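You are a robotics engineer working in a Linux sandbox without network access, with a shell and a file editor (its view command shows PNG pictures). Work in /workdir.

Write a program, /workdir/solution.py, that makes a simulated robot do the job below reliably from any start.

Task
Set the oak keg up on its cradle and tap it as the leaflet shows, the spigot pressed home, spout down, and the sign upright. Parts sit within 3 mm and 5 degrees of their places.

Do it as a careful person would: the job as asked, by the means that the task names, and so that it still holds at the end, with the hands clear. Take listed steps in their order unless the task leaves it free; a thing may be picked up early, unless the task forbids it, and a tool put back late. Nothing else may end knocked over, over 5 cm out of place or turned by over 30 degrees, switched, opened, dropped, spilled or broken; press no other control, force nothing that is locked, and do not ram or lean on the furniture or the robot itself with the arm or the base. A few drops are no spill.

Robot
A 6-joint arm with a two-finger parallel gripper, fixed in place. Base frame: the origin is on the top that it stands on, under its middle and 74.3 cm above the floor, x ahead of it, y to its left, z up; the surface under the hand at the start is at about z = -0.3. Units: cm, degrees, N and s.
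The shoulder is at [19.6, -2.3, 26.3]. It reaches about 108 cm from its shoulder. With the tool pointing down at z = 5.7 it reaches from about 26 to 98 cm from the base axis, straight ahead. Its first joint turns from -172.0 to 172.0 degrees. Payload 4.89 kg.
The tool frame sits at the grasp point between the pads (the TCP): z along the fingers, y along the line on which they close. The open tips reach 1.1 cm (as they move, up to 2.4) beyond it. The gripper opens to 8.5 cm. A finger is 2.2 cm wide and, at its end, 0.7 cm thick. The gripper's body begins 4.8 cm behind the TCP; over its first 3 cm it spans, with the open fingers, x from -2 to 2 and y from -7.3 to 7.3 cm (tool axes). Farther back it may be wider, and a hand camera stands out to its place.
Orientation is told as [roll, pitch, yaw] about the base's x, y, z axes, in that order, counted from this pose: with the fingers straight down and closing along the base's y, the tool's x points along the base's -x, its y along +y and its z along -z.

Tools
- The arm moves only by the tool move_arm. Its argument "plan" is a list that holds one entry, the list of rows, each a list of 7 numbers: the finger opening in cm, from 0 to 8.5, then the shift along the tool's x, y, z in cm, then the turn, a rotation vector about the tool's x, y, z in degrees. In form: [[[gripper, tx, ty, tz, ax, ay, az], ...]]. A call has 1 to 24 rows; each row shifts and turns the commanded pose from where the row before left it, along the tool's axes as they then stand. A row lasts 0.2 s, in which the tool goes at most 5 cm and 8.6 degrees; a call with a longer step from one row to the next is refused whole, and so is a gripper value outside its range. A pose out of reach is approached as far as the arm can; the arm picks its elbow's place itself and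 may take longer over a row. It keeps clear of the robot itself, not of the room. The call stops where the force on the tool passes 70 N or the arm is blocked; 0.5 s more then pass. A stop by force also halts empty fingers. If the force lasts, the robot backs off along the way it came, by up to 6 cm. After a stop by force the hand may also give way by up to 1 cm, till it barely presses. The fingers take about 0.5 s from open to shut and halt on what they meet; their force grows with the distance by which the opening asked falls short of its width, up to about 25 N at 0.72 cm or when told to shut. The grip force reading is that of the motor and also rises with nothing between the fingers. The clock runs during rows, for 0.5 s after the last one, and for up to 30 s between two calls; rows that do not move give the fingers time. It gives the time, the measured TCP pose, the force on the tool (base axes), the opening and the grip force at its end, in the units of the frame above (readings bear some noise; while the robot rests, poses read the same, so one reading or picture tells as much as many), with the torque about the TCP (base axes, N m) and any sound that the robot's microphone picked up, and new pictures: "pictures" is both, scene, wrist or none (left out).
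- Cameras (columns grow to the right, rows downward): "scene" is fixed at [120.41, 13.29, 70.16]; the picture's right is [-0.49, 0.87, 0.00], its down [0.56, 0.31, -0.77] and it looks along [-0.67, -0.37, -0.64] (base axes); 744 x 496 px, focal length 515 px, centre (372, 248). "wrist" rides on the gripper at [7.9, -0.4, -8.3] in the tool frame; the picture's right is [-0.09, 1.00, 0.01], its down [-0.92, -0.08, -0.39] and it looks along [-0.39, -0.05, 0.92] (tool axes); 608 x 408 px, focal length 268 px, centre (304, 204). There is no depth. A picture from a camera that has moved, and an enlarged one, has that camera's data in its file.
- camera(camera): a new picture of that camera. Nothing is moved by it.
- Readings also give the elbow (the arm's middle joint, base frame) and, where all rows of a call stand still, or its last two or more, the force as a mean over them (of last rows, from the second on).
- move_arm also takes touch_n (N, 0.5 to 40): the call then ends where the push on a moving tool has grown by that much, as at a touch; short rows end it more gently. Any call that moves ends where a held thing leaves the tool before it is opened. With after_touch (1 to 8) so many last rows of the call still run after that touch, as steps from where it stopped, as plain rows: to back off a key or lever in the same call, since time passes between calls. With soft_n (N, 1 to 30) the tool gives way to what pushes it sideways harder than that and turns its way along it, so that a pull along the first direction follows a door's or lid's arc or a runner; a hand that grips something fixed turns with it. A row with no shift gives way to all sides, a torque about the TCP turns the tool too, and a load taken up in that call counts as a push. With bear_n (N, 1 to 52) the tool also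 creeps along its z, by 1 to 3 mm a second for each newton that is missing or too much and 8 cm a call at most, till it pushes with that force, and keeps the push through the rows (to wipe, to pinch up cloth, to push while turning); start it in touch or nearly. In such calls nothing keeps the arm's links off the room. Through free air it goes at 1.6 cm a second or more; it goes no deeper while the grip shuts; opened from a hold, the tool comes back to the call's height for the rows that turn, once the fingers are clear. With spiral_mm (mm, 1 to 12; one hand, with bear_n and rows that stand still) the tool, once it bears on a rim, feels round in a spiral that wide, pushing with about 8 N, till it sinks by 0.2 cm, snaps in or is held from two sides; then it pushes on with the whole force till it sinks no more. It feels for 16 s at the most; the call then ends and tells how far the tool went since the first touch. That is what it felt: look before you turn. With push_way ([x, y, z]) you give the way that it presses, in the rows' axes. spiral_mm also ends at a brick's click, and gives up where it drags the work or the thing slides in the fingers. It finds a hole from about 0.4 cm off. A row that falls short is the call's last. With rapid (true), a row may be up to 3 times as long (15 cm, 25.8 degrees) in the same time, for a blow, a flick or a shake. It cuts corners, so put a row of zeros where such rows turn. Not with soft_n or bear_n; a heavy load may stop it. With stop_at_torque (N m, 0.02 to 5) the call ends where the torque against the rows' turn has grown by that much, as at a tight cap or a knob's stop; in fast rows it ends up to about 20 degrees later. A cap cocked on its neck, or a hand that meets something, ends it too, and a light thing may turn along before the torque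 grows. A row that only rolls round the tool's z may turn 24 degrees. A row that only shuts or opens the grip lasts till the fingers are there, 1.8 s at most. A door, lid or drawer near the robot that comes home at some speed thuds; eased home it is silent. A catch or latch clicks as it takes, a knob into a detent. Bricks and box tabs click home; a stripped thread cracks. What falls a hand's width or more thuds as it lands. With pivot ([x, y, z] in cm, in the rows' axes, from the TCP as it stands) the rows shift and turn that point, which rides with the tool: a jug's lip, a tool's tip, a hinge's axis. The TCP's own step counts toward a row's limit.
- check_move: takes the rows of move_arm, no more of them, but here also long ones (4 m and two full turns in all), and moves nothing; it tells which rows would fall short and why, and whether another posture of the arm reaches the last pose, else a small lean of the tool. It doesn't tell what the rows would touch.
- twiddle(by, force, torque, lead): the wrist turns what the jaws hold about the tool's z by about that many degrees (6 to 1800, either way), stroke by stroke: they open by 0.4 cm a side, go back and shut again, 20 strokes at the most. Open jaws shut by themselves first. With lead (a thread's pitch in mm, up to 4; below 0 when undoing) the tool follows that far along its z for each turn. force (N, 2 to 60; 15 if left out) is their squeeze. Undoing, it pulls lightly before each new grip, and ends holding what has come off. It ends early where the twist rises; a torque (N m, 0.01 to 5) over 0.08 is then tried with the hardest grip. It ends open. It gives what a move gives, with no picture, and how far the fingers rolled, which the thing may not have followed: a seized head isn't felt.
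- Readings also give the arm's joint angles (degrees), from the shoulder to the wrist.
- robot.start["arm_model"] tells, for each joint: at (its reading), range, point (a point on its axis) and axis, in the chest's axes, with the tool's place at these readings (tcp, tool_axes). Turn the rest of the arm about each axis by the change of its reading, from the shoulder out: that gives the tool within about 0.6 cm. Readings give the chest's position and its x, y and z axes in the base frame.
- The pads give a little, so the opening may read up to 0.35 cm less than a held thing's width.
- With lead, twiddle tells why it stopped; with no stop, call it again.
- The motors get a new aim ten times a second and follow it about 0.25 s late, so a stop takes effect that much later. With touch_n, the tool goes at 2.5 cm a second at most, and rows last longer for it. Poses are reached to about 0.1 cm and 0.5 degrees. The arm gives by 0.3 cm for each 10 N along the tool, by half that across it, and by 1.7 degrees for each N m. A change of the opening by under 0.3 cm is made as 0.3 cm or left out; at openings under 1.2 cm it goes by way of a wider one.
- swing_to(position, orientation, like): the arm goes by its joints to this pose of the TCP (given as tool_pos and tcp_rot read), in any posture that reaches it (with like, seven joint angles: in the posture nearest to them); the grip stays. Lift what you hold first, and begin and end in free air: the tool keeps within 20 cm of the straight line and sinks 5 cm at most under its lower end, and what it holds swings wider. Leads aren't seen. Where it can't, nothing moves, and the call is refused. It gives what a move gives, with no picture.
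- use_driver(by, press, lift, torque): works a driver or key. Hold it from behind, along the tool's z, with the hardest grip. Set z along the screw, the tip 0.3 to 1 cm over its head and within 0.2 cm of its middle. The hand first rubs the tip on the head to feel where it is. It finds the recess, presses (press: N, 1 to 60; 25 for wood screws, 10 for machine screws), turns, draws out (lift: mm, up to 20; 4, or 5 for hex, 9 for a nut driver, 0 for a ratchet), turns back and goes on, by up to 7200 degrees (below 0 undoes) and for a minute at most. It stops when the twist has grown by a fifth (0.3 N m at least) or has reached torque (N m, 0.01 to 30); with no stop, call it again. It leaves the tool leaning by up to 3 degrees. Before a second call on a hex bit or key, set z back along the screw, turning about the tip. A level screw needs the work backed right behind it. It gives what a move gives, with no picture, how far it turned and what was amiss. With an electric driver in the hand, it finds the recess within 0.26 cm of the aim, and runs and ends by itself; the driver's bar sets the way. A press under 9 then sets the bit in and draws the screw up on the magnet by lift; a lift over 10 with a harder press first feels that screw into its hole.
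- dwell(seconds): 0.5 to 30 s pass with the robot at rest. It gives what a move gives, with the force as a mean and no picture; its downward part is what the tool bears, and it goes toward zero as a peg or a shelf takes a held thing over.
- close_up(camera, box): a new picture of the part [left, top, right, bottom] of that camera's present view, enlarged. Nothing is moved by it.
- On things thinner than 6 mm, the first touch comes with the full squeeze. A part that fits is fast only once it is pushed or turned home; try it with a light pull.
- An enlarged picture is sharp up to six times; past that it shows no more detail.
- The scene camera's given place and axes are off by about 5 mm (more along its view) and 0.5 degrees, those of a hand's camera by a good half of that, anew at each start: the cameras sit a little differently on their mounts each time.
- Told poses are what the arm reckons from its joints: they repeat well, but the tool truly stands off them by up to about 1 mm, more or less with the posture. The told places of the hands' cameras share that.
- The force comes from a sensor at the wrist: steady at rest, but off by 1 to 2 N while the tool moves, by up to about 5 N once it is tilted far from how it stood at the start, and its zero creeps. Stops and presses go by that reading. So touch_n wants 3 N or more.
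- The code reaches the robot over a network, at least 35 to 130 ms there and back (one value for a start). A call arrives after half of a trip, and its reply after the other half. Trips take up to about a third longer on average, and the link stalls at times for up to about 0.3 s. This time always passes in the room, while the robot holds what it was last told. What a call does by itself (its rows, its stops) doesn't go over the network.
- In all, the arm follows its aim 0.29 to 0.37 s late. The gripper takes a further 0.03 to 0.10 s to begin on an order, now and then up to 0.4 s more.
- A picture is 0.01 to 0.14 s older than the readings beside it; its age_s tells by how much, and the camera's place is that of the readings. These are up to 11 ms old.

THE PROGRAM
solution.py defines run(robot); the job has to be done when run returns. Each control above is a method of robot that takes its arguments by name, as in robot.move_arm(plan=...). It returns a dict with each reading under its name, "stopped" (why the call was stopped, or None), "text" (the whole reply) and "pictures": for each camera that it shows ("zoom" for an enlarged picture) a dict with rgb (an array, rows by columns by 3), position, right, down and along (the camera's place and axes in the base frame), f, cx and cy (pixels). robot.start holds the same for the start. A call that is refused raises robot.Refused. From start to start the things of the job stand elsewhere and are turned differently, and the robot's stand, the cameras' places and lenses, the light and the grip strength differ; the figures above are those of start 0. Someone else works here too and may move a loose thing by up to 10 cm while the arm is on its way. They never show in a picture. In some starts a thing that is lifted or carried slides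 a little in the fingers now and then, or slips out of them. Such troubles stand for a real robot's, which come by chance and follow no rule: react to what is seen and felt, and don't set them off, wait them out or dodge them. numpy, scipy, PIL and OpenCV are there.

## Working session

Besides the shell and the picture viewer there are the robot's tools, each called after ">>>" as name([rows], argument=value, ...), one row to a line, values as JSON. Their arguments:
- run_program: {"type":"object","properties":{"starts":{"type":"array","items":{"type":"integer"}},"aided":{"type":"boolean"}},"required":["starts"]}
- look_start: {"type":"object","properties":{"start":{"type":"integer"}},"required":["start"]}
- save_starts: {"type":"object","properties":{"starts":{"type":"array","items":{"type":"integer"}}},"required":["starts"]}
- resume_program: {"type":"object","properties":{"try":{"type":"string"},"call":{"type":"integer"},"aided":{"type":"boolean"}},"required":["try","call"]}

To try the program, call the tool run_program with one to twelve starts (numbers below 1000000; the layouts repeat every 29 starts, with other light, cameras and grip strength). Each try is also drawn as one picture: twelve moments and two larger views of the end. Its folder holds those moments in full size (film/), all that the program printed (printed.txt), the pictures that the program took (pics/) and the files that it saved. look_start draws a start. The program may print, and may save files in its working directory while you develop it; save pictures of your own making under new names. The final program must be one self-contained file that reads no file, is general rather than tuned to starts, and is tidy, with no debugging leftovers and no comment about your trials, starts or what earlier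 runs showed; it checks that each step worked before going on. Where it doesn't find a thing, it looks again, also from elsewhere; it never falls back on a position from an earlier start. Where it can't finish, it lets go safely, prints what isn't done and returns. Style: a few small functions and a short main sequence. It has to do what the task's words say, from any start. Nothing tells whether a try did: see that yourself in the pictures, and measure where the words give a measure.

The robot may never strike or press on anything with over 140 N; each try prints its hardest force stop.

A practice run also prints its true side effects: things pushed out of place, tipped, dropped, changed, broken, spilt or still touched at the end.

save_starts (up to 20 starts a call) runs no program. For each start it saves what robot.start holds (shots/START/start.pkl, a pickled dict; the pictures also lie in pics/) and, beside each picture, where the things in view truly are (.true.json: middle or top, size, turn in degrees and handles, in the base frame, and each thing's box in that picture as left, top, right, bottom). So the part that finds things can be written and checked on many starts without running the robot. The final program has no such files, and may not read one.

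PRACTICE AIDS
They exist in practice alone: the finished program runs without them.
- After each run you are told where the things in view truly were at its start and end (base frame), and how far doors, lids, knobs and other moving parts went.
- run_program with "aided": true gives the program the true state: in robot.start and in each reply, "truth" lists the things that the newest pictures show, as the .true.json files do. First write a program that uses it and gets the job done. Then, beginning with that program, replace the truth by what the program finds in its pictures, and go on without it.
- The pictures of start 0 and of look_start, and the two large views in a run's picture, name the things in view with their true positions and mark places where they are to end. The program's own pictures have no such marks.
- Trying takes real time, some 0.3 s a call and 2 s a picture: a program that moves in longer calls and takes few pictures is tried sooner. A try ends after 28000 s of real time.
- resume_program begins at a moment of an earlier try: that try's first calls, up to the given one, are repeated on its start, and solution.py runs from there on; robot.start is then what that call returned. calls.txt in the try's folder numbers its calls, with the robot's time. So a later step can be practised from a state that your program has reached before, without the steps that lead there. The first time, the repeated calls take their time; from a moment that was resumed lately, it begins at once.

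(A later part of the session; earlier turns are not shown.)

```bash
cd /workdir && wc -l src/*.py && cat build.sh && cat src/10_geometry.py src/20_kit.py
```

```text
  223 src/10_geometry.py
  156 src/20_kit.py
  146 src/30_arm_model.py
  253 src/40_vision.py
  104 src/50_arm.py
  121 src/60_bench.py
  278 src/70_finding.py
  135 src/75_planning.py
  202 src/80_handling.py
   80 src/90_main.py
 1698 total
#!/bin/bash
# build.sh: dev build with recorder;  build.sh final: clean build
cd /workdir; cat src/*.py > dev/sol.py
if [ "$1" = final ]; then grep -v "print('DBG" dev/sol.py > solution.py; else cat dev/sol.py dev/tail_rec.py > solution.py; fi
python3 -c "import ast;ast.parse(open('/workdir/solution.py').read())"
"""Set the oak keg up on its cradle and tap it, in the order of the leaflet.

Every part has a small 3-D model. The models are found and fitted by their edges in the
cameras' pictures, and the same models keep the arm's moves clear of the things around.
Lengths are in cm, angles in degrees, poses are 4 x 4 matrices in the base frame.
"""
import itertools
from dataclasses import dataclass
from functools import cached_property, lru_cache

import cv2
import numpy as np
from numpy.linalg import inv, norm
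from scipy.linalg import block_diag
from scipy.ndimage import maximum_filter
from scipy.optimize import least_squares
from scipy.spatial import ConvexHull
from scipy.spatial.transform import Rotation


class Trouble(Exception):
    """A try has not worked."""


class GiveUp(Exception):
    """The job cannot go on."""


# ---------------------------------------------------------------- poses

def shift(x=0.0, y=0.0, z=0.0):
    pose = np.eye(4)
    pose[:3, 3] = x, y, z
    return pose


def turn(x=0.0, y=0.0, z=0.0):
    """The turn by a rotation vector."""
    pose = np.eye(4)
    pose[:3, :3] = cv2.Rodrigues(np.radians([x, y, z]))[0]
    return pose


def nudge(six):
    return shift(*six[:3]) @ turn(*six[3:6])


def offset(a, b):
    """The shift and rotation vector that lead from pose a to pose b, in the axes of a."""
    step = inv(a) @ b
    return np.r_[step[:3, 3], Rotation.from_matrix(step[:3, :3]).as_rotvec(degrees=True)]


def apply(pose, points):
    return np.asarray(points) @ pose[:3, :3].T + pose[:3, 3]


def heading(vector):
    return np.degrees(np.arctan2(vector[1], vector[0]))


def angle(u, v):
    return np.degrees(np.arccos(np.clip(np.dot(u, v) / norm(u) / norm(v), -1, 1)))


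def tilt(pose):
    return angle(pose[:3, 2], [0, 0, 1])


def grid(*axes):
    return np.stack(np.meshgrid(*axes, indexing='ij'), -1)


# ---------------------------------------------------------------- shapes

class Shape:
    """Convex solids, with points on their edges and rings on their round sides.

    An edge point is [place, direction]; a ring is [centre, axis, radius, slope].
    """

    def __init__(self, solids=(), edges=(), rings=(), faces=None):
        self.solids = list(solids)
        self.faces = faces or [np.unique(ConvexHull(solid).equations.round(4), axis=0) for solid in solids]
        self.edges = np.reshape(edges, (-1, 6))
        self.rings = np.reshape(rings, (-1, 8))

    def __add__(self, other):
        return Shape(self.solids + other.solids, np.r_[self.edges, other.edges], np.r_[self.rings, other.rings],
                     self.faces + other.faces)

    def moved(self, pose=np.eye(4), scale=1.0):
        edges, rings = self.edges.copy(), self.rings.copy()
        for rows in edges, rings:
            rows[:, :3] = apply(pose, rows[:, :3]) * scale
            rows[:, 3:6] = rows[:, 3:6] @ pose[:3, :3].T
        rings[:, 6] *= scale
        return Shape([apply(pose, solid) * scale for solid in self.solids], edges, rings,
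                     [faces @ inv(pose) * [1, 1, 1, scale] for faces in self.faces])

    @cached_property
    def corners(self):
        return np.concatenate(self.solids or [self.edges[:, :3]])

    @cached_property
    def middle(self):
        return (self.corners.min(0) + self.corners.max(0)) / 2

    @cached_property
    def radius(self):
        return norm(self.corners - self.middle, axis=1).max()

    @cached_property
    def bounds(self):
        return np.array([[solid.min(0), solid.max(0)] for solid in self.solids]).reshape(-1, 2, 3)

    @cached_property
    def skin(self):
        """Points all over the surface, closer together on small solids."""
        points = []
        for solid in self.solids:
            pitch = 0.15 + 0.08 * np.median(np.ptp(solid, axis=0)) + 0.02 * np.ptp(solid, axis=0).max()
            steps = np.linspace(0, 1, int(norm(np.ptp(solid, axis=0)) / pitch) + 2)
            shares = np.array([(a, b, 1 - a - b) for a in steps for b in steps if a + b < 1.001])
            dense = (shares @ solid[ConvexHull(solid).simplices]).reshape(-1, 3)
            points += [solid, dense[np.unique((dense / pitch).round(), axis=0, return_index=True)[1]]]
        return np.concatenate(points)

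    def gap(self, points, most):
        """The distance of the nearest of the points from the solids, where it is under the given most."""
        near = (self.bounds[:, 0] < points.max(0) + most).all(1) & (self.bounds[:, 1] > points.min(0) - most).all(1)
        least = most
        for i in np.flatnonzero(near):
            close = points[((points > self.bounds[i, 0] - most) & (points < self.bounds[i, 1] + most)).all(1)]
            if len(close):
                least = min(least, (self.faces[i][:, :3] @ close.T + self.faces[i][:, 3:]).max(0).min())
        return least

    def hides(self, eye, points, margin=-0.03):
        """Which of the points cannot be seen from the eye."""
        hidden = np.zeros(len(points), bool)
        for faces in self.faces:
            at_eye = faces[:, :3] @ eye + faces[:, 3] - margin
            if at_eye.max() < 0:
                continue
            rate = (points - eye) @ faces[:, :3].T + 1e-12
            crossing = -at_eye / rate
            hidden |= np.where(rate < 0, crossing, 0).max(1) < np.where(rate > 0, crossing, 1).min(1)
        return hidden

    def outline(self, eye):
        """The edge points, sides of round things included, that the eye can see."""
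        centre, axis, radius, slope = np.split(self.rings, [3, 6, 7], axis=1)
        height = ((eye - centre) * axis).sum(1, keepdims=True)
        toward = eye - centre - height * axis
        reach = norm(toward, axis=1, keepdims=True) + 1e-9
        cos = (radius + slope * height) / reach
        found = [self.edges]
        for side in 1, -1:
            out = (cos * toward + side * np.sqrt(np.abs(1 - cos ** 2)) * np.cross(axis, toward)) / reach
            found.append(np.c_[centre + radius * out, axis + slope * out][np.abs(cos[:, 0]) < 0.9])
        found = np.concatenate(found)
        sight = found[:, :3] - eye
        found = found[norm(np.cross(sight, found[:, 3:]), axis=1) > 0.25 * norm(sight, axis=1)]
        return found[~self.hides(eye, found[:, :3])]


def lines(corners, closed=True, pitch=0.25):
    corners = np.array(corners, float)
    edges = []
    for a, b in zip(corners, np.roll(corners, -1, 0) if closed else corners[1:]):
        count = round(norm(b - a) / pitch)
        edges += [np.r_[a + (b - a) * (i + 0.5) / count, (b - a) / norm(b - a)] for i in range(count)]
    return Shape(edges=edges)


def rectangle(x, y, z, half_x, half_y, pitch=0.25):
    return lines([(x + i * half_x, y + j * half_y, z) for i, j in ((-1, -1), (1, -1), (1, 1), (-1, 1))], pitch=pitch)


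def circle(radius, z):
    a = np.linspace(0, 2 * np.pi, int(16 + 12 * radius), endpoint=False)
    return Shape(edges=np.c_[radius * np.cos(a), radius * np.sin(a), z + 0 * a, -np.sin(a), np.cos(a), 0 * a])


def block(x, y, z):
    """A solid without edges, from its extents."""
    return Shape([grid(x, y, z).reshape(-1, 3).astype(float)])


def lathe(*profile, rims=()):
    """A convex solid turned about z, from (radius, z) pairs; rims are the numbers of its sharp ones."""
    a = np.linspace(0, 2 * np.pi, 24, endpoint=False)
    solid = np.concatenate([np.c_[r * np.cos(a), r * np.sin(a), z + 0 * a] for r, z in profile])
    rings = []
    for (r0, z0), (r1, z1) in zip(profile, profile[1:]):
        count = int((z1 - z0) / (0.1 + 0.04 * r0))
        rings += [[0, 0, z0 + t * (z1 - z0), 0, 0, 1, r0 + t * (r1 - r0), (r1 - r0) / (z1 - z0)]
                  for t in (np.arange(count) + 0.5) / max(count, 1)]
    return sum((circle(*profile[i]) for i in rims), Shape([solid], rings=rings))


def rounded_block(x, y, z, radius):
    corners = block(*[(low + radius, high - radius) for low, high in (x, y, z)]).corners
    rods = sum((lathe((radius, 0), (radius, norm(b - a))).moved(shift(*a) @ turn(*np.cross([0, 0, 90], b > a)))
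                for a, b in itertools.combinations(corners, 2) if (a != b).sum() == 1), Shape())
    return Shape([rods.corners], rings=rods.rings)


def plank(half, *columns):
    """A plank that is mirrored in x, from the columns (x0, x1, bottom, top at x0, top at x1) of its right half."""
    columns = [(-b, -a, low, hb, ha) for a, b, low, ha, hb in columns[::-1] if a > 0] + list(columns)
    path = [p for a, b, _, ha, hb in columns for p in ((a, ha), (b, hb))]
    path += [p for a, b, low, _, _ in columns[::-1] for p in ((b, low), (a, low))]
    path = np.array([p for p, _ in itertools.groupby(path)], float)
    bends = np.array([angle(p - a, b - p) for a, p, b in zip(np.roll(path, 1, 0), path, np.roll(path, -1, 0))])
    solids = [np.array([(x, y, z) for x, z in ((a, low), (b, low), (a, ha), (b, hb)) for y in (-half, half)])
              for a, b, low, ha, hb in columns]
    sides = [lines([(x, y, z) for x, z in path[bends > 1]]) for y in (-half, half)]
    across = [lines([(x, -half, z), (x, half, z)], False, 0.15) for x, z in path[bends > 30]]
    return sum(sides + across, Shape(solids))


# ---------------------------------------------------------------- the kit, at its largest size

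@dataclass
class Grip:
    """A place for the pads: a frame whose y they close along, the width there, how far the tips go past it."""
    frame: np.ndarray
    width: float
    depth: float
    cost: float = 0


@dataclass
class Kind:
    """A thing as it stands when fitted, z up. It looks the same after a turn by repeat (0 if it is round)."""
    shape: Shape
    repeat: int = 360
    grips: tuple = ()
    falls: tuple = ()       # the turns by which it may come to lie otherwise than upright
    floors: tuple = ()      # the heights over the bench at which parts stand on it or in it
    stands: bool = True     # whether it stays upright without a holder


ALONG_Y = turn(x=-90)
BOARD_THICKNESS, SLOT_DEPTH, CHOCK_Z = 1.6, 0.8, 6.65
RAIL_X, SADDLE_Y, SADDLE_Z, TAP_Y, SIGN_AT = 4.5, 4.5, 0.4, -11.25, (6.8, -12.8)
KEG_Z, HEAD_Y, TAP_Z, NECK_TOP = 9.07, -7.25, -2.42, 8.6
STAVE = [(5.98, 2.41), (5.86, 3.41), (5.35, 6.81), (5.05, 8.17)]
TAP_HOLE = circle(0.725, HEAD_Y).moved(shift(z=TAP_Z) @ ALONG_Y)
ON_SIDE, ON_END, ON_HEAD = (90, 0, 0), (0, 90, 0), (180, 0, 0)

KINDS = {
    'board': Kind(
        block((-11, 11), (-15, 10), (-BOARD_THICKNESS, 0)) + rectangle(0, -2.5, 0, 11, 12.5, 0.5)
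        + rectangle(0, -2.5, -BOARD_THICKNESS, 11, 12.5, 1) + rectangle(0, TAP_Y, 0, 2.525, 2.525)
        + rectangle(RAIL_X, 0, 0, 0.755, 8.575) + rectangle(-RAIL_X, 0, 0, 0.755, 8.575)
        + rectangle(*SIGN_AT, 0, 3.075, 0.35), floors=(BOARD_THICKNESS - SLOT_DEPTH, BOARD_THICKNESS)),
    'leaflet': Kind(
        Shape([np.array([(x, y, z) for x in (-20.9, 20.9) for y, z in ((0, 0), (0, 0.3), (15.1, 26.4), (19.2, 0))])])
        + rectangle(0, -15.05, 0, 20.9, 15.05, 1).moved(shift(z=0.3) @ turn(x=-120))),
    'chock': Kind(block((-5.9, 5.9), (-5.2, 5.2), (0, 0.6)) + block((-4.6, 4.6), (-5.2, 5.2), (0, 2.2))),
    'rack': Kind(
        plank(1.4, (-7, 7, 0, 2.8, 2.8), (7, 8.2, 0, 0.3, 0.3)) + circle(0.55, 2.8)
        + circle(0.38, 2.8).moved(shift(5)), floors=(1.15,)),
    'stand': Kind(plank(1.2, (-4, 4, 0, 1.4, 1.4), (4, 5.2, 0, 0.3, 0.3)), 180, floors=(0.4,)),
    'rail': Kind(
        plank(0.705, (-3.75, 3.75, 0, 4, 4), (3.75, 5.26, 0, 2.6, 2.6), (5.26, 8.51, 0, 4, 4)), 180,
        [Grip(shift(x, 0, 3), 1.4, 0.9, 5 * abs(x)) for x in (0, -2.5, 2.5, -7, 7)]
        + [Grip(shift(x, 0, 2) @ ALONG_Y, 4.0, 0.45, 40 + abs(x)) for x in (0, -7, 7)], (ON_SIDE, ON_END, ON_HEAD)),
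    'saddle': Kind(
        plank(0.705, (-1.15, 1.15, 0, 3, 3), (1.15, 3.26, 0, 3, 3.88), (3.26, 3.75, 0, 3.88, 4.38),
              (3.75, 4.85, 1.4, 4.38, 5.5), (4.85, 5.26, 1.4, 5.5, 5.5), (5.26, 6.61, 0, 5.5, 5.5)), 180,
        [Grip(shift(x, 0, z), 1.4, 1.0, 6 * abs(x)) for x, z in ((0, 1.9), (-2, 2.2), (2, 2.2), (-5.3, 4), (5.3, 4))]
        + [Grip(shift(x, 0, 2.75) @ ALONG_Y, 5.5, 0.45, 40) for x in (-5.8, 5.8)], (ON_SIDE, ON_END, ON_HEAD)),
    'dish': Kind(
        lathe((2.39, 0), (2.405, 2.37), rims=[0, 1]) + circle(2.16, 2.37), 0,
        [Grip(shift(z=2), 4.8, 0.85), Grip(shift(z=1.2), 4.8, 0.8, 30)], (ON_SIDE, ON_HEAD)),
    'keg': Kind(
        (lathe(*[(r, -y) for r, y in STAVE[::-1]], (6.02, 0), *STAVE, rims=[0, 1, 2, 3, 5, 6, 7, 8])
         + circle(4.1, 8.26) + circle(4.1, -8.26)).moved(ALONG_Y) + lathe((1.755, 5.6), (1.755, 8.14))
        + lathe((2.005, 8.14), (2.005, NECK_TOP), rims=[0, 1]) + circle(1.14, NECK_TOP), 360,
        [Grip(shift(z=8.3) @ turn(z=yaw), 4.0, 1.3, 0.1 * abs(yaw)) for yaw in range(-90, 90, 15)],
        ((0, 120, 0), (0, -120, 0), ON_SIDE, (-90, 0, 0)), stands=False),
    'spigot': Kind(
        plank(1.305, (-1.205, 1.205, -1.18, 1.2, 1.2)) + circle(0.54, 1.2) + lathe((0.55, -2.8), (0.55, -1.2))
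        + (lathe((1.055, 1.3), (1.055, 3.92), (0.92, 4.05), rims=[0, 1])
           + lathe((0.675, 4.05), (0.675, 5.68), (0.54, 5.82), rims=[0, 2])).moved(ALONG_Y), 360,
        [Grip(turn(z=90), 2.4, 0.6)] + [Grip(shift(y=2.5) @ turn(y=roll) @ turn(z=90), 2.1, 0.7, 40 + 0.5 * abs(roll))
                                        for roll in range(-75, 91, 15)],
        (ON_END, (0, -90, 0), (0, 180, 0), ON_SIDE), stands=False),
    'handle': Kind(
        lathe((0.47, 0), (0.47, 1.77), rims=[0]) + lathe((0.8, 1.77), (0.8, 2.43), rims=[0, 1])
        + rounded_block((-1.695, 1.695), (-0.59, 0.59), (2.5, 4.1), 0.27), 180,
        [Grip(shift(z=3.3), 1.2, 0.6), Grip(shift(z=3.3) @ turn(z=90), 3.4, 1.0, 5)],
        ((98, 0, 0), (0, 66, 0), ON_END, ON_HEAD)),
    'bung': Kind(
        lathe((0.88, 0), (1.0, 0.12), (1.0, 1), rims=[0]) + lathe((1.505, 1), (1.505, 2.6), rims=[0, 1])
        + circle(0.47, 2.6), 0, [Grip(shift(z=1.9), 3.0, 0.6)], (ON_SIDE, (58, 0, 0), ON_HEAD)),
    'peg': Kind(
        lathe((0.305, 0), (0.305, 1.6), rims=[0]) + lathe((0.705, 1.6), (0.705, 3.2), (0.5, 3.4), rims=[0, 1, 2]), 0,
        [Grip(shift(z=2.5), 1.4, 0.6)], (ON_SIDE, ON_HEAD)),
    'sign': Kind(
        plank(0.3, (-3, 3, 0, 5.5, 5.5)), 180,
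        [Grip(shift(x, 0, 4.3), 0.6, 0.9, 10 * abs(x)) for x in (0, -1.8, 1.8)]
        + [Grip(shift(z=4.3) @ turn(z=90), 6.0, 0.9, 40)]
        + [Grip(shift(x, 0, 2.75) @ ALONG_Y, 5.5, 0.9, 40) for x in (-1.8, 1.8)], (ON_SIDE, ON_END, ON_HEAD)),
}


def scaled(pose, scale):
    return shift(*(pose[:3, 3] * (scale - 1))) @ pose


class Thing:
    """One thing on the bench, at the kit's size."""

    def __init__(self, name, scale, pose=None):
        kind = KINDS[name]
        self.name, self.pose, self.repeat = name, pose, kind.repeat
        self.known = pose is not None
        self.home, self.place = None, None          # the pose in which it was found, and where it is to go
        self.fitted, self.sought, self.tries = False, False, 0
        self.views, self.lettering = [], None
        self.shape = kind.shape.moved(scale=scale)
        self.grips = [Grip(scaled(grip.frame, scale), grip.width * scale, grip.depth * scale, grip.cost)
                      for grip in kind.grips]
        self.floors = [z * scale for z in kind.floors]
        self.rests = [self.resting(turn(*fall)) for fall in ((0, 0, 0), *kind.falls)]

    @property
    def body(self):
        return self.shape.moved(self.pose)

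    @property
    def middle(self):
        return apply(self.pose, self.shape.middle)

    def resting(self, attitude):
        """Its pose in this attitude on a floor, with its middle over the origin."""
        x, y, _ = apply(attitude, self.shape.middle)
        return shift(-x, -y, -apply(attitude, self.shape.corners)[:, 2].min()) @ attitude

    def likenesses(self, pose):
        """The poses in which it looks as in this one."""
        return [pose @ turn(z=yaw) for yaw in range(0, 360, self.repeat or 10)]

    def likeness(self, pose, near):
        """The one of them that is nearest to another pose."""
        yaw = heading((inv(pose) @ near)[:3, 0])
        return pose @ turn(z=round(yaw / self.repeat) * self.repeat if self.repeat else yaw)


@dataclass
class Place:
    """Where a thing goes: its seat on a base, how far it enters there, with what push and along which way."""
    base: Thing
    seat: np.ndarray
    entry: float = 0
    push: float = 0
    inward: tuple = (0, 0, -1)
    mark: Shape = None      # what to aim by, where the base's own edges are hidden

    @property
    def goal(self):
        return self.base.pose @ self.seat

    @property
    def way(self):
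        return self.base.pose[:3, :3] @ self.inward

    def miss(self, thing):
        """How far the thing's middle and its farthest corner are off this place, and by what angle."""
        goal = thing.likeness(self.goal, thing.pose)
        far = norm(apply(thing.pose - goal, np.r_[[thing.shape.middle], thing.shape.corners]), axis=1)
        return far[0], far.max(), norm(offset(goal, thing.pose)[3:])
```

```bash
cd /workdir && cat src/30_arm_model.py src/50_arm.py
```

```text
# ---------------------------------------------------------------- the robot's build

DOWN = turn(y=180)                                  # the tool at roll, pitch and yaw 0
SHOULDER = np.array([6.0, 0.0, 26.3])               # where the first two axes cross
UPPER_ARM, FOREARM, WRIST_SIDE, WRIST_LENGTH, HAND_LENGTH = 42.5, 39.2, 13.4, 10.0, 24.18
JOINT_LIMITS = np.array([[-165, 165], [-90, 108], [7, 160], [-60, 268], [15, 165], [-171, 171]])


def tip_reach(opening):
    """How far the finger tips stand out beyond the TCP."""
    return np.sqrt(5.75 ** 2 - (opening / 2 - 0.57) ** 2) - 3.3


@lru_cache(maxsize=None)
def hand_shape(opening):
    """The gripper and its camera in the tool frame; the two pads come first."""
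    half, tip = opening / 2, tip_reach(opening)

    def link(width, *corners):
        return Shape([np.array([(x, y, z) for y, z in corners for x in (-width, width)])])

    pad = block((-1.1, 1.1), (half, half + 0.75), (tip - 3.75, tip))
    finger = (block((-0.75, 0.75), (half + 0.7, half + 1.4), (tip - 3.8, tip - 0.5))
              + block((-1.4, 1.4), (half + 0.1, half + 1.5), (tip - 5.2, tip - 3.75))
              + link(1.9, (half + 0.15, tip - 4.4), (half + 1.4, tip - 4.9), (2.0, -8.2), (0.7, -7.6))
              + link(0.8, (half + 1.4, tip - 3.8), (half + 3.2, tip - 4.4), (5.9 + 0.35 * half, tip - 8.8),
                     (5.6 + 0.25 * half, tip - 10.2), (3.0, -9.0)))
    body = (link(1.8, (-1.8, -4.8), (1.8, -4.8), (4.2, -8), (-4.2, -8), (4, -10), (-4, -10))
            + Shape(lathe((3.9, -20), (3.9, -10)).solids)
            + block((-5.5, -3), (-1.8, 1.8), (-12.1, -8.2))
            + block((3.5, 10.3), (-2.3, 2.3), (-12.4, -7.9)))
    return pad + pad.moved(turn(z=180)) + finger + finger.moved(turn(z=180)) + body


MOUNTING = (block((-13.5, 14.2), (-22, 14.5), (5.2, 10.3)) + Shape(lathe((10, -1.5), (10, 6)).solids)
            + block((-11.5, -5.5), (-20, -14), (10, 120)))          # the robot's plate, its foot and its pole
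TRUNK = Shape(lathe((7.5, 10), (7.5, 33)).solids).moved(shift(*SHOULDER[:2]))


def tool_at(joints):
    swing, upper, elbow, bend, side, roll = joints
    wrist = turn(z=swing) @ turn(y=upper) @ shift(z=UPPER_ARM) @ turn(y=elbow) @ shift(0, WRIST_SIDE, FOREARM)
    return (shift(*SHOULDER) @ wrist @ turn(y=-bend) @ shift(WRIST_LENGTH) @ turn(x=90 - side) @ DOWN
            @ turn(z=roll) @ shift(z=HAND_LENGTH))


def joints_for(tool, posture=1):
    """The joint angles, elbow up, for a tool pose; in posture -1 the wrist is turned over."""
    wrist = tool[:3, 3] - HAND_LENGTH * tool[:3, 2] - SHOULDER
    out = np.hypot(*wrist[:2])
    if out < WRIST_SIDE + 1:
        return np.zeros(6)
    swing = heading(wrist) - np.degrees(np.arcsin(WRIST_SIDE / out))
    axes = turn(z=-swing) @ tool @ DOWN
    pitch = np.arctan2(axes[0, 2], axes[2, 2]) + np.pi * (posture < 0)
    side, roll = posture * np.arccos(np.clip(-axes[1, 2], -1, 1)), np.arctan2(-posture * axes[1, 0], posture * axes[1, 1])
    x, z = np.sqrt(out ** 2 - WRIST_SIDE ** 2) - WRIST_LENGTH * np.cos(pitch), wrist[2] + WRIST_LENGTH * np.sin(pitch)
    elbow = np.arccos(np.clip((x * x + z * z - UPPER_ARM ** 2 - FOREARM ** 2) / (2 * UPPER_ARM * FOREARM), -1, 1))
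    upper = np.arctan2(x, z) - np.arctan2(FOREARM * np.sin(elbow), UPPER_ARM + FOREARM * np.cos(elbow))
    return np.array([swing, *np.degrees([upper, elbow, upper + elbow - pitch, side, roll])])


def leeway(joints):
    """How far each joint keeps from its limits; below 0 for a pose out of reach."""
    joints = np.r_[joints[:4], abs(joints[4]), joints[5]]
    return np.minimum(joints - JOINT_LIMITS[:, 0], JOINT_LIMITS[:, 1] - joints)


def link_points(joints):
    """Points along the middle of the upper arm, of the forearm and of the wrist."""
    shoulder = shift(*SHOULDER) @ turn(z=joints[0]) @ turn(y=joints[1])
    elbow = shoulder @ shift(z=UPPER_ARM) @ turn(y=joints[2])
    wrist = elbow @ shift(z=FOREARM) @ turn(y=-joints[3])
    bends = [(0, y, 0) for y in (0, 4, 8)] + [(x, WRIST_SIDE, 0) for x in (-1.5, 2, 6)]
    return (apply(shoulder, np.linspace([0, 13.8, 0], [0, 13.8, UPPER_ARM], 12)),
            apply(elbow, np.linspace([0, 0.7, 0], [0, 0.7, FOREARM], 12)),
            np.r_[apply(wrist, bends), apply(tool_at(joints), [(0, 0, z) for z in (-26, -22)])])


def arm_shape(joints):
    """The arm's links, roughly."""
    cube = grid(*[(-4.5, 4.5)] * 3).reshape(-1, 1, 3)
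    return sum((Shape([(points + cube).reshape(-1, 3)]) for points in link_points(joints)), TRUNK)


def clearance(joints, opening, obstacles, load=None, most=3.0):
    """How far the robot, and the points of a load in its tool frame, keep from the obstacles; below 0 out of reach."""
    if np.delete(leeway(joints), 4).min() < -2:
        return -10
    tool = tool_at(joints)
    hand = apply(tool, hand_shape(round(opening, 1)).skin)
    points = hand if load is None else np.r_[hand, apply(tool, load)]
    upper_arm, forearm, wrist = link_points(joints)

    def apart(a, b):
        return norm(a[:, None] - b, axis=2).min()

    return min(obstacles.gap(points, most), obstacles.gap(np.r_[forearm, wrist], most + 5) - 5,
               MOUNTING.gap(upper_arm, most + 6) - 6, TRUNK.gap(points, most), TRUNK.gap(wrist, most + 5) - 5,
               apart(upper_arm, points[::20]) - 8, apart(upper_arm, wrist) - 10, apart(forearm, points[::20]) - 4.5)


def straight(a, b, step=3.0, turn_step=6.0):
    """Poses along the straight way from a to b, without a."""
    way = offset(a, b)
    count = int(max(norm(way[:3]) / step, norm(way[3:]) / turn_step)) + 1
    return [a @ nudge(way * i / count) for i in range(1, count + 1)]


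def swung(first, last):
    """Joint angles that turn evenly from the first to the last, starting and ending gently."""
    coarse = [tool_at(joints) for joints in np.linspace(first, last, 9)]
    steps = np.array([offset(p, q) for p, q in zip(coarse, coarse[1:])])
    count = int(8 * max(norm(steps[:, :3], axis=1).max() / 4.2, norm(steps[:, 3:], axis=1).max() / 7.5)) + 1
    shares = np.cumsum([0.33, 0.67] + [1] * max(count - 2, 0) + [0.67, 0.33])
    return [first + (last - first) * share / shares[-1] for share in shares]


def route(first, last, room):
    """Joint angles from the first to the last at which room(joints) stays as ample as can be, or None."""
    ends = [(tool_at(joints)[:3, 3], room(joints) - 0.1) for joints in (first, last)]

    def clear(way):
        return all(room(joints) >= min(ample, *(need + 0.15 * norm(tool_at(joints)[:3, 3] - end) for end, need in ends))
                   for joints in way)

    def exits(joints):
        pose = tool_at(joints)
        outward = np.r_[pose[:2, 3] - SHOULDER[:2], 0] / norm(pose[:2, 3] - SHOULDER[:2])
        ways = [(up + 1.5 * abs(out), straight(pose, shift(*(outward * out + [0, 0, up])) @ pose)) for up, out in
                [(0, 0), (5, 0), (10, 0), (17, 0), (26, 0), (8, 8), (8, -8), (20, 14), (20, -14), (2, 12)]]
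        ways = [(cost, [joints_for(one, np.sign(joints[4])) for one in poses]) for cost, poses in ways]
        return [(cost, way) for cost, way in ways if clear(way)]

    for ample in 2.5, 1.2, 0.5:
        pairs = sorted(itertools.product(exits(first), exits(last)), key=lambda pair: pair[0][0] + pair[1][0])
        for detour in [None] + list(itertools.product((-10, 15), (70, 100), (0, -90, 90))):
            for (_, out), (_, back) in pairs[::len(pairs) // 5 + 1 if detour else 1]:
                middle = (out[-1] + back[-1]) / 2
                by = [np.r_[middle[0], detour[:2], middle[3:5], detour[2]]] if detour else []
                swing = [joints for a, b in itertools.pairwise([out[-1], *by, back[-1]]) for joints in swung(a, b)]
                if clear(swing[::5]) and clear(swing):
                    return out + out[-1:] + swing + back[-1:] + back[::-1] + [last]
    return None


# ---------------------------------------------------------------- the robot

class Arm:
    """The robot's controls, in poses of the base frame."""

    def __init__(self, robot):
        self.robot, self.reading = robot, robot.start
        self.aim, self.opening, self.heard = self.tool, 8.5, ''
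        self.first = {name: View(picture, np.eye(4), Shape()) for name, picture in robot.start['pictures'].items()}
        self.mounts = {name: np.eye(4) for name in self.first}          # how the cameras sit off their told poses
        self.lens = inv(self.tool) @ self.first['wrist'].told

    @property
    def tool(self):
        roll, pitch, yaw = self.reading['tcp_rot']
        return shift(*self.reading['tool_pos']) @ turn(z=yaw) @ turn(y=pitch) @ turn(x=roll) @ DOWN

    @property
    def joints(self):
        return joints_for(self.aim, 1 if self.reading['joint angles'][5] > 0 else -1)

    @property
    def width(self):
        return float(np.clip(self.reading['width'], 0, 8.5))

    @property
    def force(self):
        return np.array(self.reading.get('mean force', self.reading['wrist_force']))

    def follow(self, poses, **options):
        """Go through the poses; tell why the robot stopped, if it did."""
        for first in range(0, len(poses), 24):
            way = [self.aim] + poses[first:first + 24]
            self.reading = self.robot.move_arm(plan=self.plan(way), **options)
            self.heard += str(self.reading.get('heard', ''))
            self.aim = way[-1]
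            if self.reading['stopped']:
                passed = [pose for a, b in zip(way, way[1:]) for pose in [a] + straight(a, b, 0.04, 0.3)]
                self.aim = min(passed, key=lambda pose: norm((pose - self.tool) * [5, 5, 5, 1]))
            miss = offset(self.aim, self.tool)
            if 'bear_n' in options or norm(self.force) < 7 and (norm(miss[:3]) > 0.35 or norm(miss[3:]) > 1.5):
                self.aim = self.tool
            elif norm(self.force) < 7 and norm((way[0] - way[-1])[:3, 3]) > 3:
                self.aim = self.aim @ nudge(0.3 * miss)
            if self.reading['stopped']:
                break
        return self.reading['stopped']

    def plan(self, way):
        return [[[float(self.opening), *offset(a, b).tolist()] for a, b in zip(way, way[1:])]]

    def slide_to(self, pose, step=3.0, **options):
        return self.follow(straight(self.aim, pose, step), **options)

    def settle_at(self, pose):
        """Come as near to a pose close by as the arm's smallest steps allow."""
        for _ in range(3):
            miss = (offset(self.tool, pose).reshape(2, 3) @ self.tool[:3, :3].T)
            miss *= np.abs(miss) > [[0.065], [0.3]]
            if miss.any():
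                self.follow([self.aim @ nudge(0.7 * (miss @ self.tool[:3, :3]).ravel())])

    def feel(self, *steps):
        """Make small steps, rest, and tell the force."""
        poses = [shift(*way) @ self.aim for way in np.cumsum([np.zeros(3), *steps], axis=0)]
        self.follow(poses[1:] + poses[-1:] * 6)
        return self.force

    def set_opening(self, opening):
        self.opening = float(np.clip(opening, 0, 8.5))
        self.follow([self.aim])

    def allows(self, poses):
        """Whether the robot would go through the poses without meeting itself."""
        way = [self.aim] + poses[::-1][::len(poses) // 24 + 1][::-1]
        return 'would fall short' not in self.robot.check_move(plan=self.plan(way))

    def swing_to(self, joints):
        """Go by the joints, which also leads from one posture to the other."""
        tool = tool_at(joints)
        angles = Rotation.from_matrix((tool @ DOWN)[:3, :3]).as_euler('xyz', degrees=True)
        self.reading = self.robot.swing_to(position=tool[:3, 3].tolist(), orientation=angles.tolist(),
                                           like=np.insert(joints, 2, 0).tolist())
        self.aim = self.tool
        return self.reading['stopped']

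    def view(self, picture, camera='wrist'):
        hand = hand_shape(round(self.width, 1)).moved(self.tool)
        return View(picture, self.mounts[camera], hand if camera == 'wrist' else hand + arm_shape(self.joints))

    def look(self, points=None, camera='wrist'):
        """A view, enlarged round the points where there are any."""
        if points is not None:
            whole = self.first[camera]
            pose = (self.tool @ self.lens if camera == 'wrist' else whole.told) @ self.mounts[camera]
            pixels = np.clip(whole.project(apply(whole.told @ inv(pose), points)), 0, whole.size)
            half = whole.size * np.clip(0.6 * ((np.ptp(pixels, axis=0) + 10) / whole.size).max(), 1 / 12, 1 / 2)
            middle = np.clip((pixels.min(0) + pixels.max(0)) / 2, half, whole.size - half)
            if half[0] < 0.45 * whole.size[0]:
                box = np.r_[middle - half, middle + half].round().astype(int).tolist()
                return self.view(self.robot.close_up(camera=camera, box=box)['pictures']['zoom'], camera)
        return self.view(self.robot.camera(camera=camera)['pictures'][camera], camera)
```

```bash
cd /workdir && cat src/60_bench.py src/75_planning.py
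```

```text
# ---------------------------------------------------------------- knowing the bench

UP = np.array([0.0, 0.0, 1.0])
RESTING = [0.3, 0.3, 0.1, 1, 1, 4]          # spreads for a thing on a known level surface,
FREE = [0.3, 0.3, 0.3, 3, 3, 3]             # and for one that may lie any way
UNMOVED = [0.2, 0.2, 0.03, 0.3, 0.3, 2]     # for one that has been measured,
IN_HAND = [0.1, 0.04, 0.1, 0.7, 2, 0.7]     # and, in the axes of the tool, for one between the pads
TIGHT = 20                                  # the push beyond which a fit counts as tight
HOVER = 2.2                                 # how far before its place a carried thing halts
BENCH_HALF, WALL_Y = (64, 42), 39           # the bench round the board, and where the wall's sills begin


def slanted(azimuth, slant):
    return (turn(z=azimuth) @ turn(y=slant))[:3, 2]


class Bench:
    """Where everything is, and moves of the arm among it."""

    def __init__(self, robot):
        self.arm = Arm(robot)
        self.things, self.held, self.hold, self.held_width = [], None, None, 0
        self.scale = 0.965          # the kit's size against its models
        self.scene_doubt = 1.0      # how far off the scene camera's views may be
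        self.headroom = 27          # how tall the things may be that are not yet found

    @property
    def board(self):
        return self.things[0]

    @property
    def top(self):
        """The frame on the bench's top under the board."""
        return self.on_board(z=-BOARD_THICKNESS)

    def on_board(self, x=0.0, y=0.0, z=0.0):
        return self.board.pose @ scaled(shift(x, y, z), self.scale)

    def named(self, name):
        return [thing for thing in self.things if thing.name == name]

    def riders(self, base):
        """The things that are fitted on a part, and those on them."""
        on_it = [thing for thing in self.things if thing.fitted and thing.place.base is base and base.grips]
        return [one for thing in on_it for one in [thing] + self.riders(thing)]

    def over_board(self, thing):
        return self.board.body.gap(thing.body.corners * [1, 1, 0] + self.board.middle * UP, 1) < 0

    def loose(self):
        return [thing for thing in self.things if thing.grips and thing.known and not thing.fitted]

    def bodies(self, *but):
        but += self.held, *self.riders(self.held)
        return sum((thing.body for thing in self.things if thing.known and thing not in but), MOUNTING)

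    def obstacles(self, *but):
        top = block((-200, 200), (-200, 200), (-10, self.headroom))
        if not self.things:
            return MOUNTING + top
        return self.bodies(*but) + (top + block((-200, 200), (WALL_Y, 200), (0, 150))).moved(self.top)

    def room(self):
        """A function that tells the clearance of the robot and of what it holds; low over the bench it counts less."""
        obstacles, floor = self.obstacles(), self.top[2, 3] if self.things else 0
        load = apply(self.hold, self.held.shape.skin) if self.held else np.array([[0, 0, 2.0]])
        opening = self.arm.width if self.held else max(self.arm.width, self.arm.opening)
        return lambda joints: min(clearance(joints, opening, obstacles, load),
                                  1.2 + 0.18 * (apply(tool_at(joints), load)[:, 2].min() - floor))

    def travel(self, tool, posture=1):
        """Go to a tool pose by a clear way; tell whether there is one."""
        arm = self.arm
        way = route(arm.joints, joints_for(tool, posture), self.room())
        if way is None:
            return False
        kept = [joints for joints in way if abs(joints[4]) > 8 or posture * arm.joints[4] > 0]
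        for number, (_, leg) in enumerate(itertools.groupby(kept, lambda joints: joints[4] > 0)):
            stopped = number and arm.swing_to(next(leg))
            poses = [tool_at(joints) for joints in leg]
            if not stopped and not arm.allows(poses):
                return False
            stopped = stopped or arm.follow(poses)
            self.check_hold()
            if stopped:
                raise Trouble(f'the arm was stopped: {stopped}')
        return True

    def keep_above(self, headroom):
        """Rise over things up to that height, wherever they may be, and stay there from now on."""
        rise = self.top[2, 3] + headroom + 6 - self.arm.aim[2, 3]
        if rise > 0:
            self.travel(shift(z=rise) @ self.arm.aim, np.sign(self.arm.joints[4]))
        self.headroom = headroom

    def check_hold(self):
        """Notice when the fingers have closed further than the held thing lets them."""
        if self.held and self.arm.width < self.held_width - 0.45:
            thing, self.held = self.held, None
            thing.pose, thing.known = self.arm.tool @ self.hold, False
            raise Trouble(f'the {thing.name} has slipped out')

    def face(self, point, side=UP, distance=25.0, roll=None, screen=Shape()):
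        """Bring the hand camera to where it sees the point from about that side; tell whether it got there."""
        now, options = self.arm.joints, []
        leans = [(0, 0)] + [(azimuth, lean) for lean in (18, 36, 54) for azimuth in range(0, 360, 30)]
        for (azimuth, lean), yaw, aside in itertools.product(leans, range(0, 360, 30), (4, 20)):
            tool = turn(*np.cross(UP, slanted(azimuth, 90)) * lean) @ turn(z=yaw) @ DOWN
            sight = (tool @ turn(y=-aside))[:3, 2]
            for far in (1, 1.3) if angle(-sight, side) < 45 else ():
                pose = shift(*(point - far * distance * sight - apply(tool, self.arm.lens[:3, 3]))) @ tool
                joints = joints_for(pose)
                if leeway(joints).min() > 0:
                    cost = angle(-sight, side) + 0.15 * lean + 50 * (far - 1) + 0.08 * np.abs(joints - now).sum()
                    options.append((cost + (0 if roll is None else 0.4 * abs(joints[5] - roll)), pose))
        room = self.room()
        poses = (pose for _, pose in sorted(options, key=lambda option: option[0])
                 if not screen.hides((pose @ self.arm.lens)[:3, 3], point[None])[0] and room(joints_for(pose)) > 2)
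        return any(self.travel(pose) for pose in itertools.islice(poses, 8))


# ---------------------------------------------------------------- choosing grips

@dataclass(eq=False)
class Hold:
    """A thing's pose in the tool frame, by one of its grips."""
    pose: np.ndarray
    grip: Grip
    cost: float


@dataclass
class Stance:
    """How the hand stands at a thing, where it waits open before or after, and where it holds the thing clear."""
    tool: np.ndarray
    posture: int
    opening: float
    away: np.ndarray
    hover: np.ndarray
    cost: float


@lru_cache(maxsize=None)
def holds(thing):
    """All ways to hold a thing, the best first: in the middle of the pads, by their ends, or by their corners."""
    found = []
    for grip, lean, flip in itertools.product(thing.grips, range(-170, 181, 10), (0, 180) if thing.repeat == 360 else (0,)):
        facing = grip.frame @ turn(z=flip) @ DOWN @ turn(y=lean)
        slant = min(180 - tilt(facing), 70)
        for aside, depth, cost in [(0, grip.depth, 0), (0, 0.35, 20), (0, 0.15, 45)] + [(x, 0.38, 35) for x in (-0.7, 0.7)]:
            tool = facing @ shift(aside, 0, depth - tip_reach(grip.width))
            found.append(Hold(inv(tool), grip, grip.cost + cost + 0.3 * slant + 0.01 * slant ** 2))
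    return sorted(found, key=lambda hold: hold.cost)


@lru_cache(maxsize=None)
def only_pads_touch(thing, hold):
    hand, skin = hand_shape(round(hold.grip.width + 0.25, 1)), apply(hold.pose, thing.shape.skin)
    return hand.gap(skin, 1) > 0.05 and hand.gap(skin * [1, 0, 1] - [0, 0, 0.5], 1) > 0.05


def stance(tool, posture, width, place, obstacles, least):
    """The stance for a tool pose at a place, or None where there is no room or reach."""
    def room(pose, opening):
        return clearance(joints_for(pose, posture), opening, obstacles)

    free = leeway(joints_for(tool, posture))
    if tool[2, 2] > 0.1 or free.min() < 0 or room(tool, width) < least:
        return None
    outs = [aside * np.cross(UP, place.way) - (place.entry + HOVER) * place.way for aside in (0, 4, -4)]
    hover = next((shift(*out) @ tool for out in outs if room(shift(*out) @ tool, width) > least), None)
    for spare in (2.0, 1.2, 0.7) if hover is not None else ():
        opening = min(width + spare, 8.5)
        there = min(room(tool, width), room(tool, opening))
        for back in (-tool[:3, 2], UP, 0.6 * (UP - tool[:3, 2])) if there > least else ():
            away = shift(*5 * back) @ tool
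            rooms = [room(pose, opening) for pose in straight(tool, away, 1.3)]
            if min(rooms) > min(there, 0.6) - 0.05:
                cost = 2 * np.maximum(15 - free, 0).sum() + 10 * (2 - spare) + 20 * max(0.7 - there, 0)
                return Stance(tool, posture, opening, away, hover, cost + 5 * (3 - rooms[-1]) + 60 * (posture < 0))
    return None


def stance_at(thing, place, hold, width, obstacles, least=0.1):
    """The best stance for a thing that is held so at a place, or None."""
    found = [stance(like @ inv(hold), posture, width, place, obstacles, least)
             for like in thing.likenesses(place.goal) for posture in (1, -1)
             if posture > 0 or norm(like[:2, 3] - SHOULDER[:2]) < 40]
    return min(filter(None, found), key=lambda one: one.cost, default=None)


def stops(bench, thing):
    """Places to put a thing down meanwhile: in its holder, or any way up on the roomiest spot near by."""
    others = bench.bodies(thing) + block((-11, 11), (-22, 10), (0, 15)).moved(bench.top)

    def merit(spot):
        reach = norm(spot[:2] - SHOULDER[:2])
        room = others.gap(spot + np.outer([0.2, 6, 12], UP), 16)
        return room - 0.06 * norm(spot - thing.middle) - 0.5 * max(abs(reach - 60) - 12, 0)

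    spots = grid(np.arange(-48, 49, 3), np.arange(-18, 19, 3), [0]).reshape(-1, 3)
    spot = bench.top @ shift(*max(spots, key=lambda spot: merit(apply(bench.top, spot))))
    holder = [] if KINDS[thing.name].stands else [Place(bench.board, inv(bench.board.pose) @ thing.home, 1.6, 6)]
    return holder + [Place(bench.board, inv(bench.board.pose) @ spot @ turn(z=yaw) @ rest)
                     for rest in thing.rests[len(holder):]
                     for yaw in range(0, (thing.repeat or 1) if abs(rest[2, 2]) > 0.99 else 360, 90)]


class Planner:
    """Chooses how to take one thing from where it lies to a place."""

    def __init__(self, bench, thing):
        self.bench, self.thing, self.stances = bench, thing, {}
        self.obstacles = bench.obstacles(thing, *bench.riders(thing))
        self.here = Place(thing, np.eye(4), 1)

    def stance(self, place, hold):
        if (id(place), hold) not in self.stances:
            found = stance_at(self.thing, place, hold.pose, hold.grip.width, self.obstacles)
            far = place is self.here and norm(self.thing.middle[:2] - SHOULDER[:2]) > 85
            self.stances[id(place), hold] = found or far and self.twisted_stance(hold)
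        return self.stances[id(place), hold]

    def twisted_stance(self, hold):
        """A stance at a thing that cannot be reached squarely: the closing fingers turn it on the bench."""
        thing = self.thing
        pivot = inv(thing.pose) @ shift(*(thing.pose @ hold.grip.frame)[:3, 3])
        for twist in 15, -15, 25, -25, 35, -35:
            place = Place(thing, pivot @ turn(z=twist) @ inv(pivot), 1)
            found = stance_at(thing, place, hold.pose, min(hold.grip.width + 4, 8), self.obstacles + thing.body)
            if found and self.bench.bodies(thing).gap(apply(place.goal, thing.shape.skin), 1) > 0.5:
                found.cost += 20 + 2 * abs(twist)
                return found
        return None

    def shared_hold(self, a, b):
        """The best hold that suits both places, or None."""
        best, least = None, np.inf
        for hold in holds(self.thing):
            if hold.cost + 10 < least and only_pads_touch(self.thing, hold) and self.stance(a, hold) and self.stance(b, hold):
                cost = hold.cost + self.stance(a, hold).cost + self.stance(b, hold).cost
                best, least = (hold, cost) if cost < least else (best, least)
        return best

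    def next_move(self, places):
        """The hold, the stance to take it, and one of the places or else a stop on the way there; or None."""
        meanwhile = stops(self.bench, self.thing)
        for _ in range(4) if self.shared_hold(self.here, self.here) else ():
            for place in places:
                hold = self.shared_hold(self.here, place)
                if hold:
                    return hold, self.stance(self.here, hold), place
            places = [stop for stop in meanwhile if any(self.shared_hold(place, stop) for place in places)]
        return None
```

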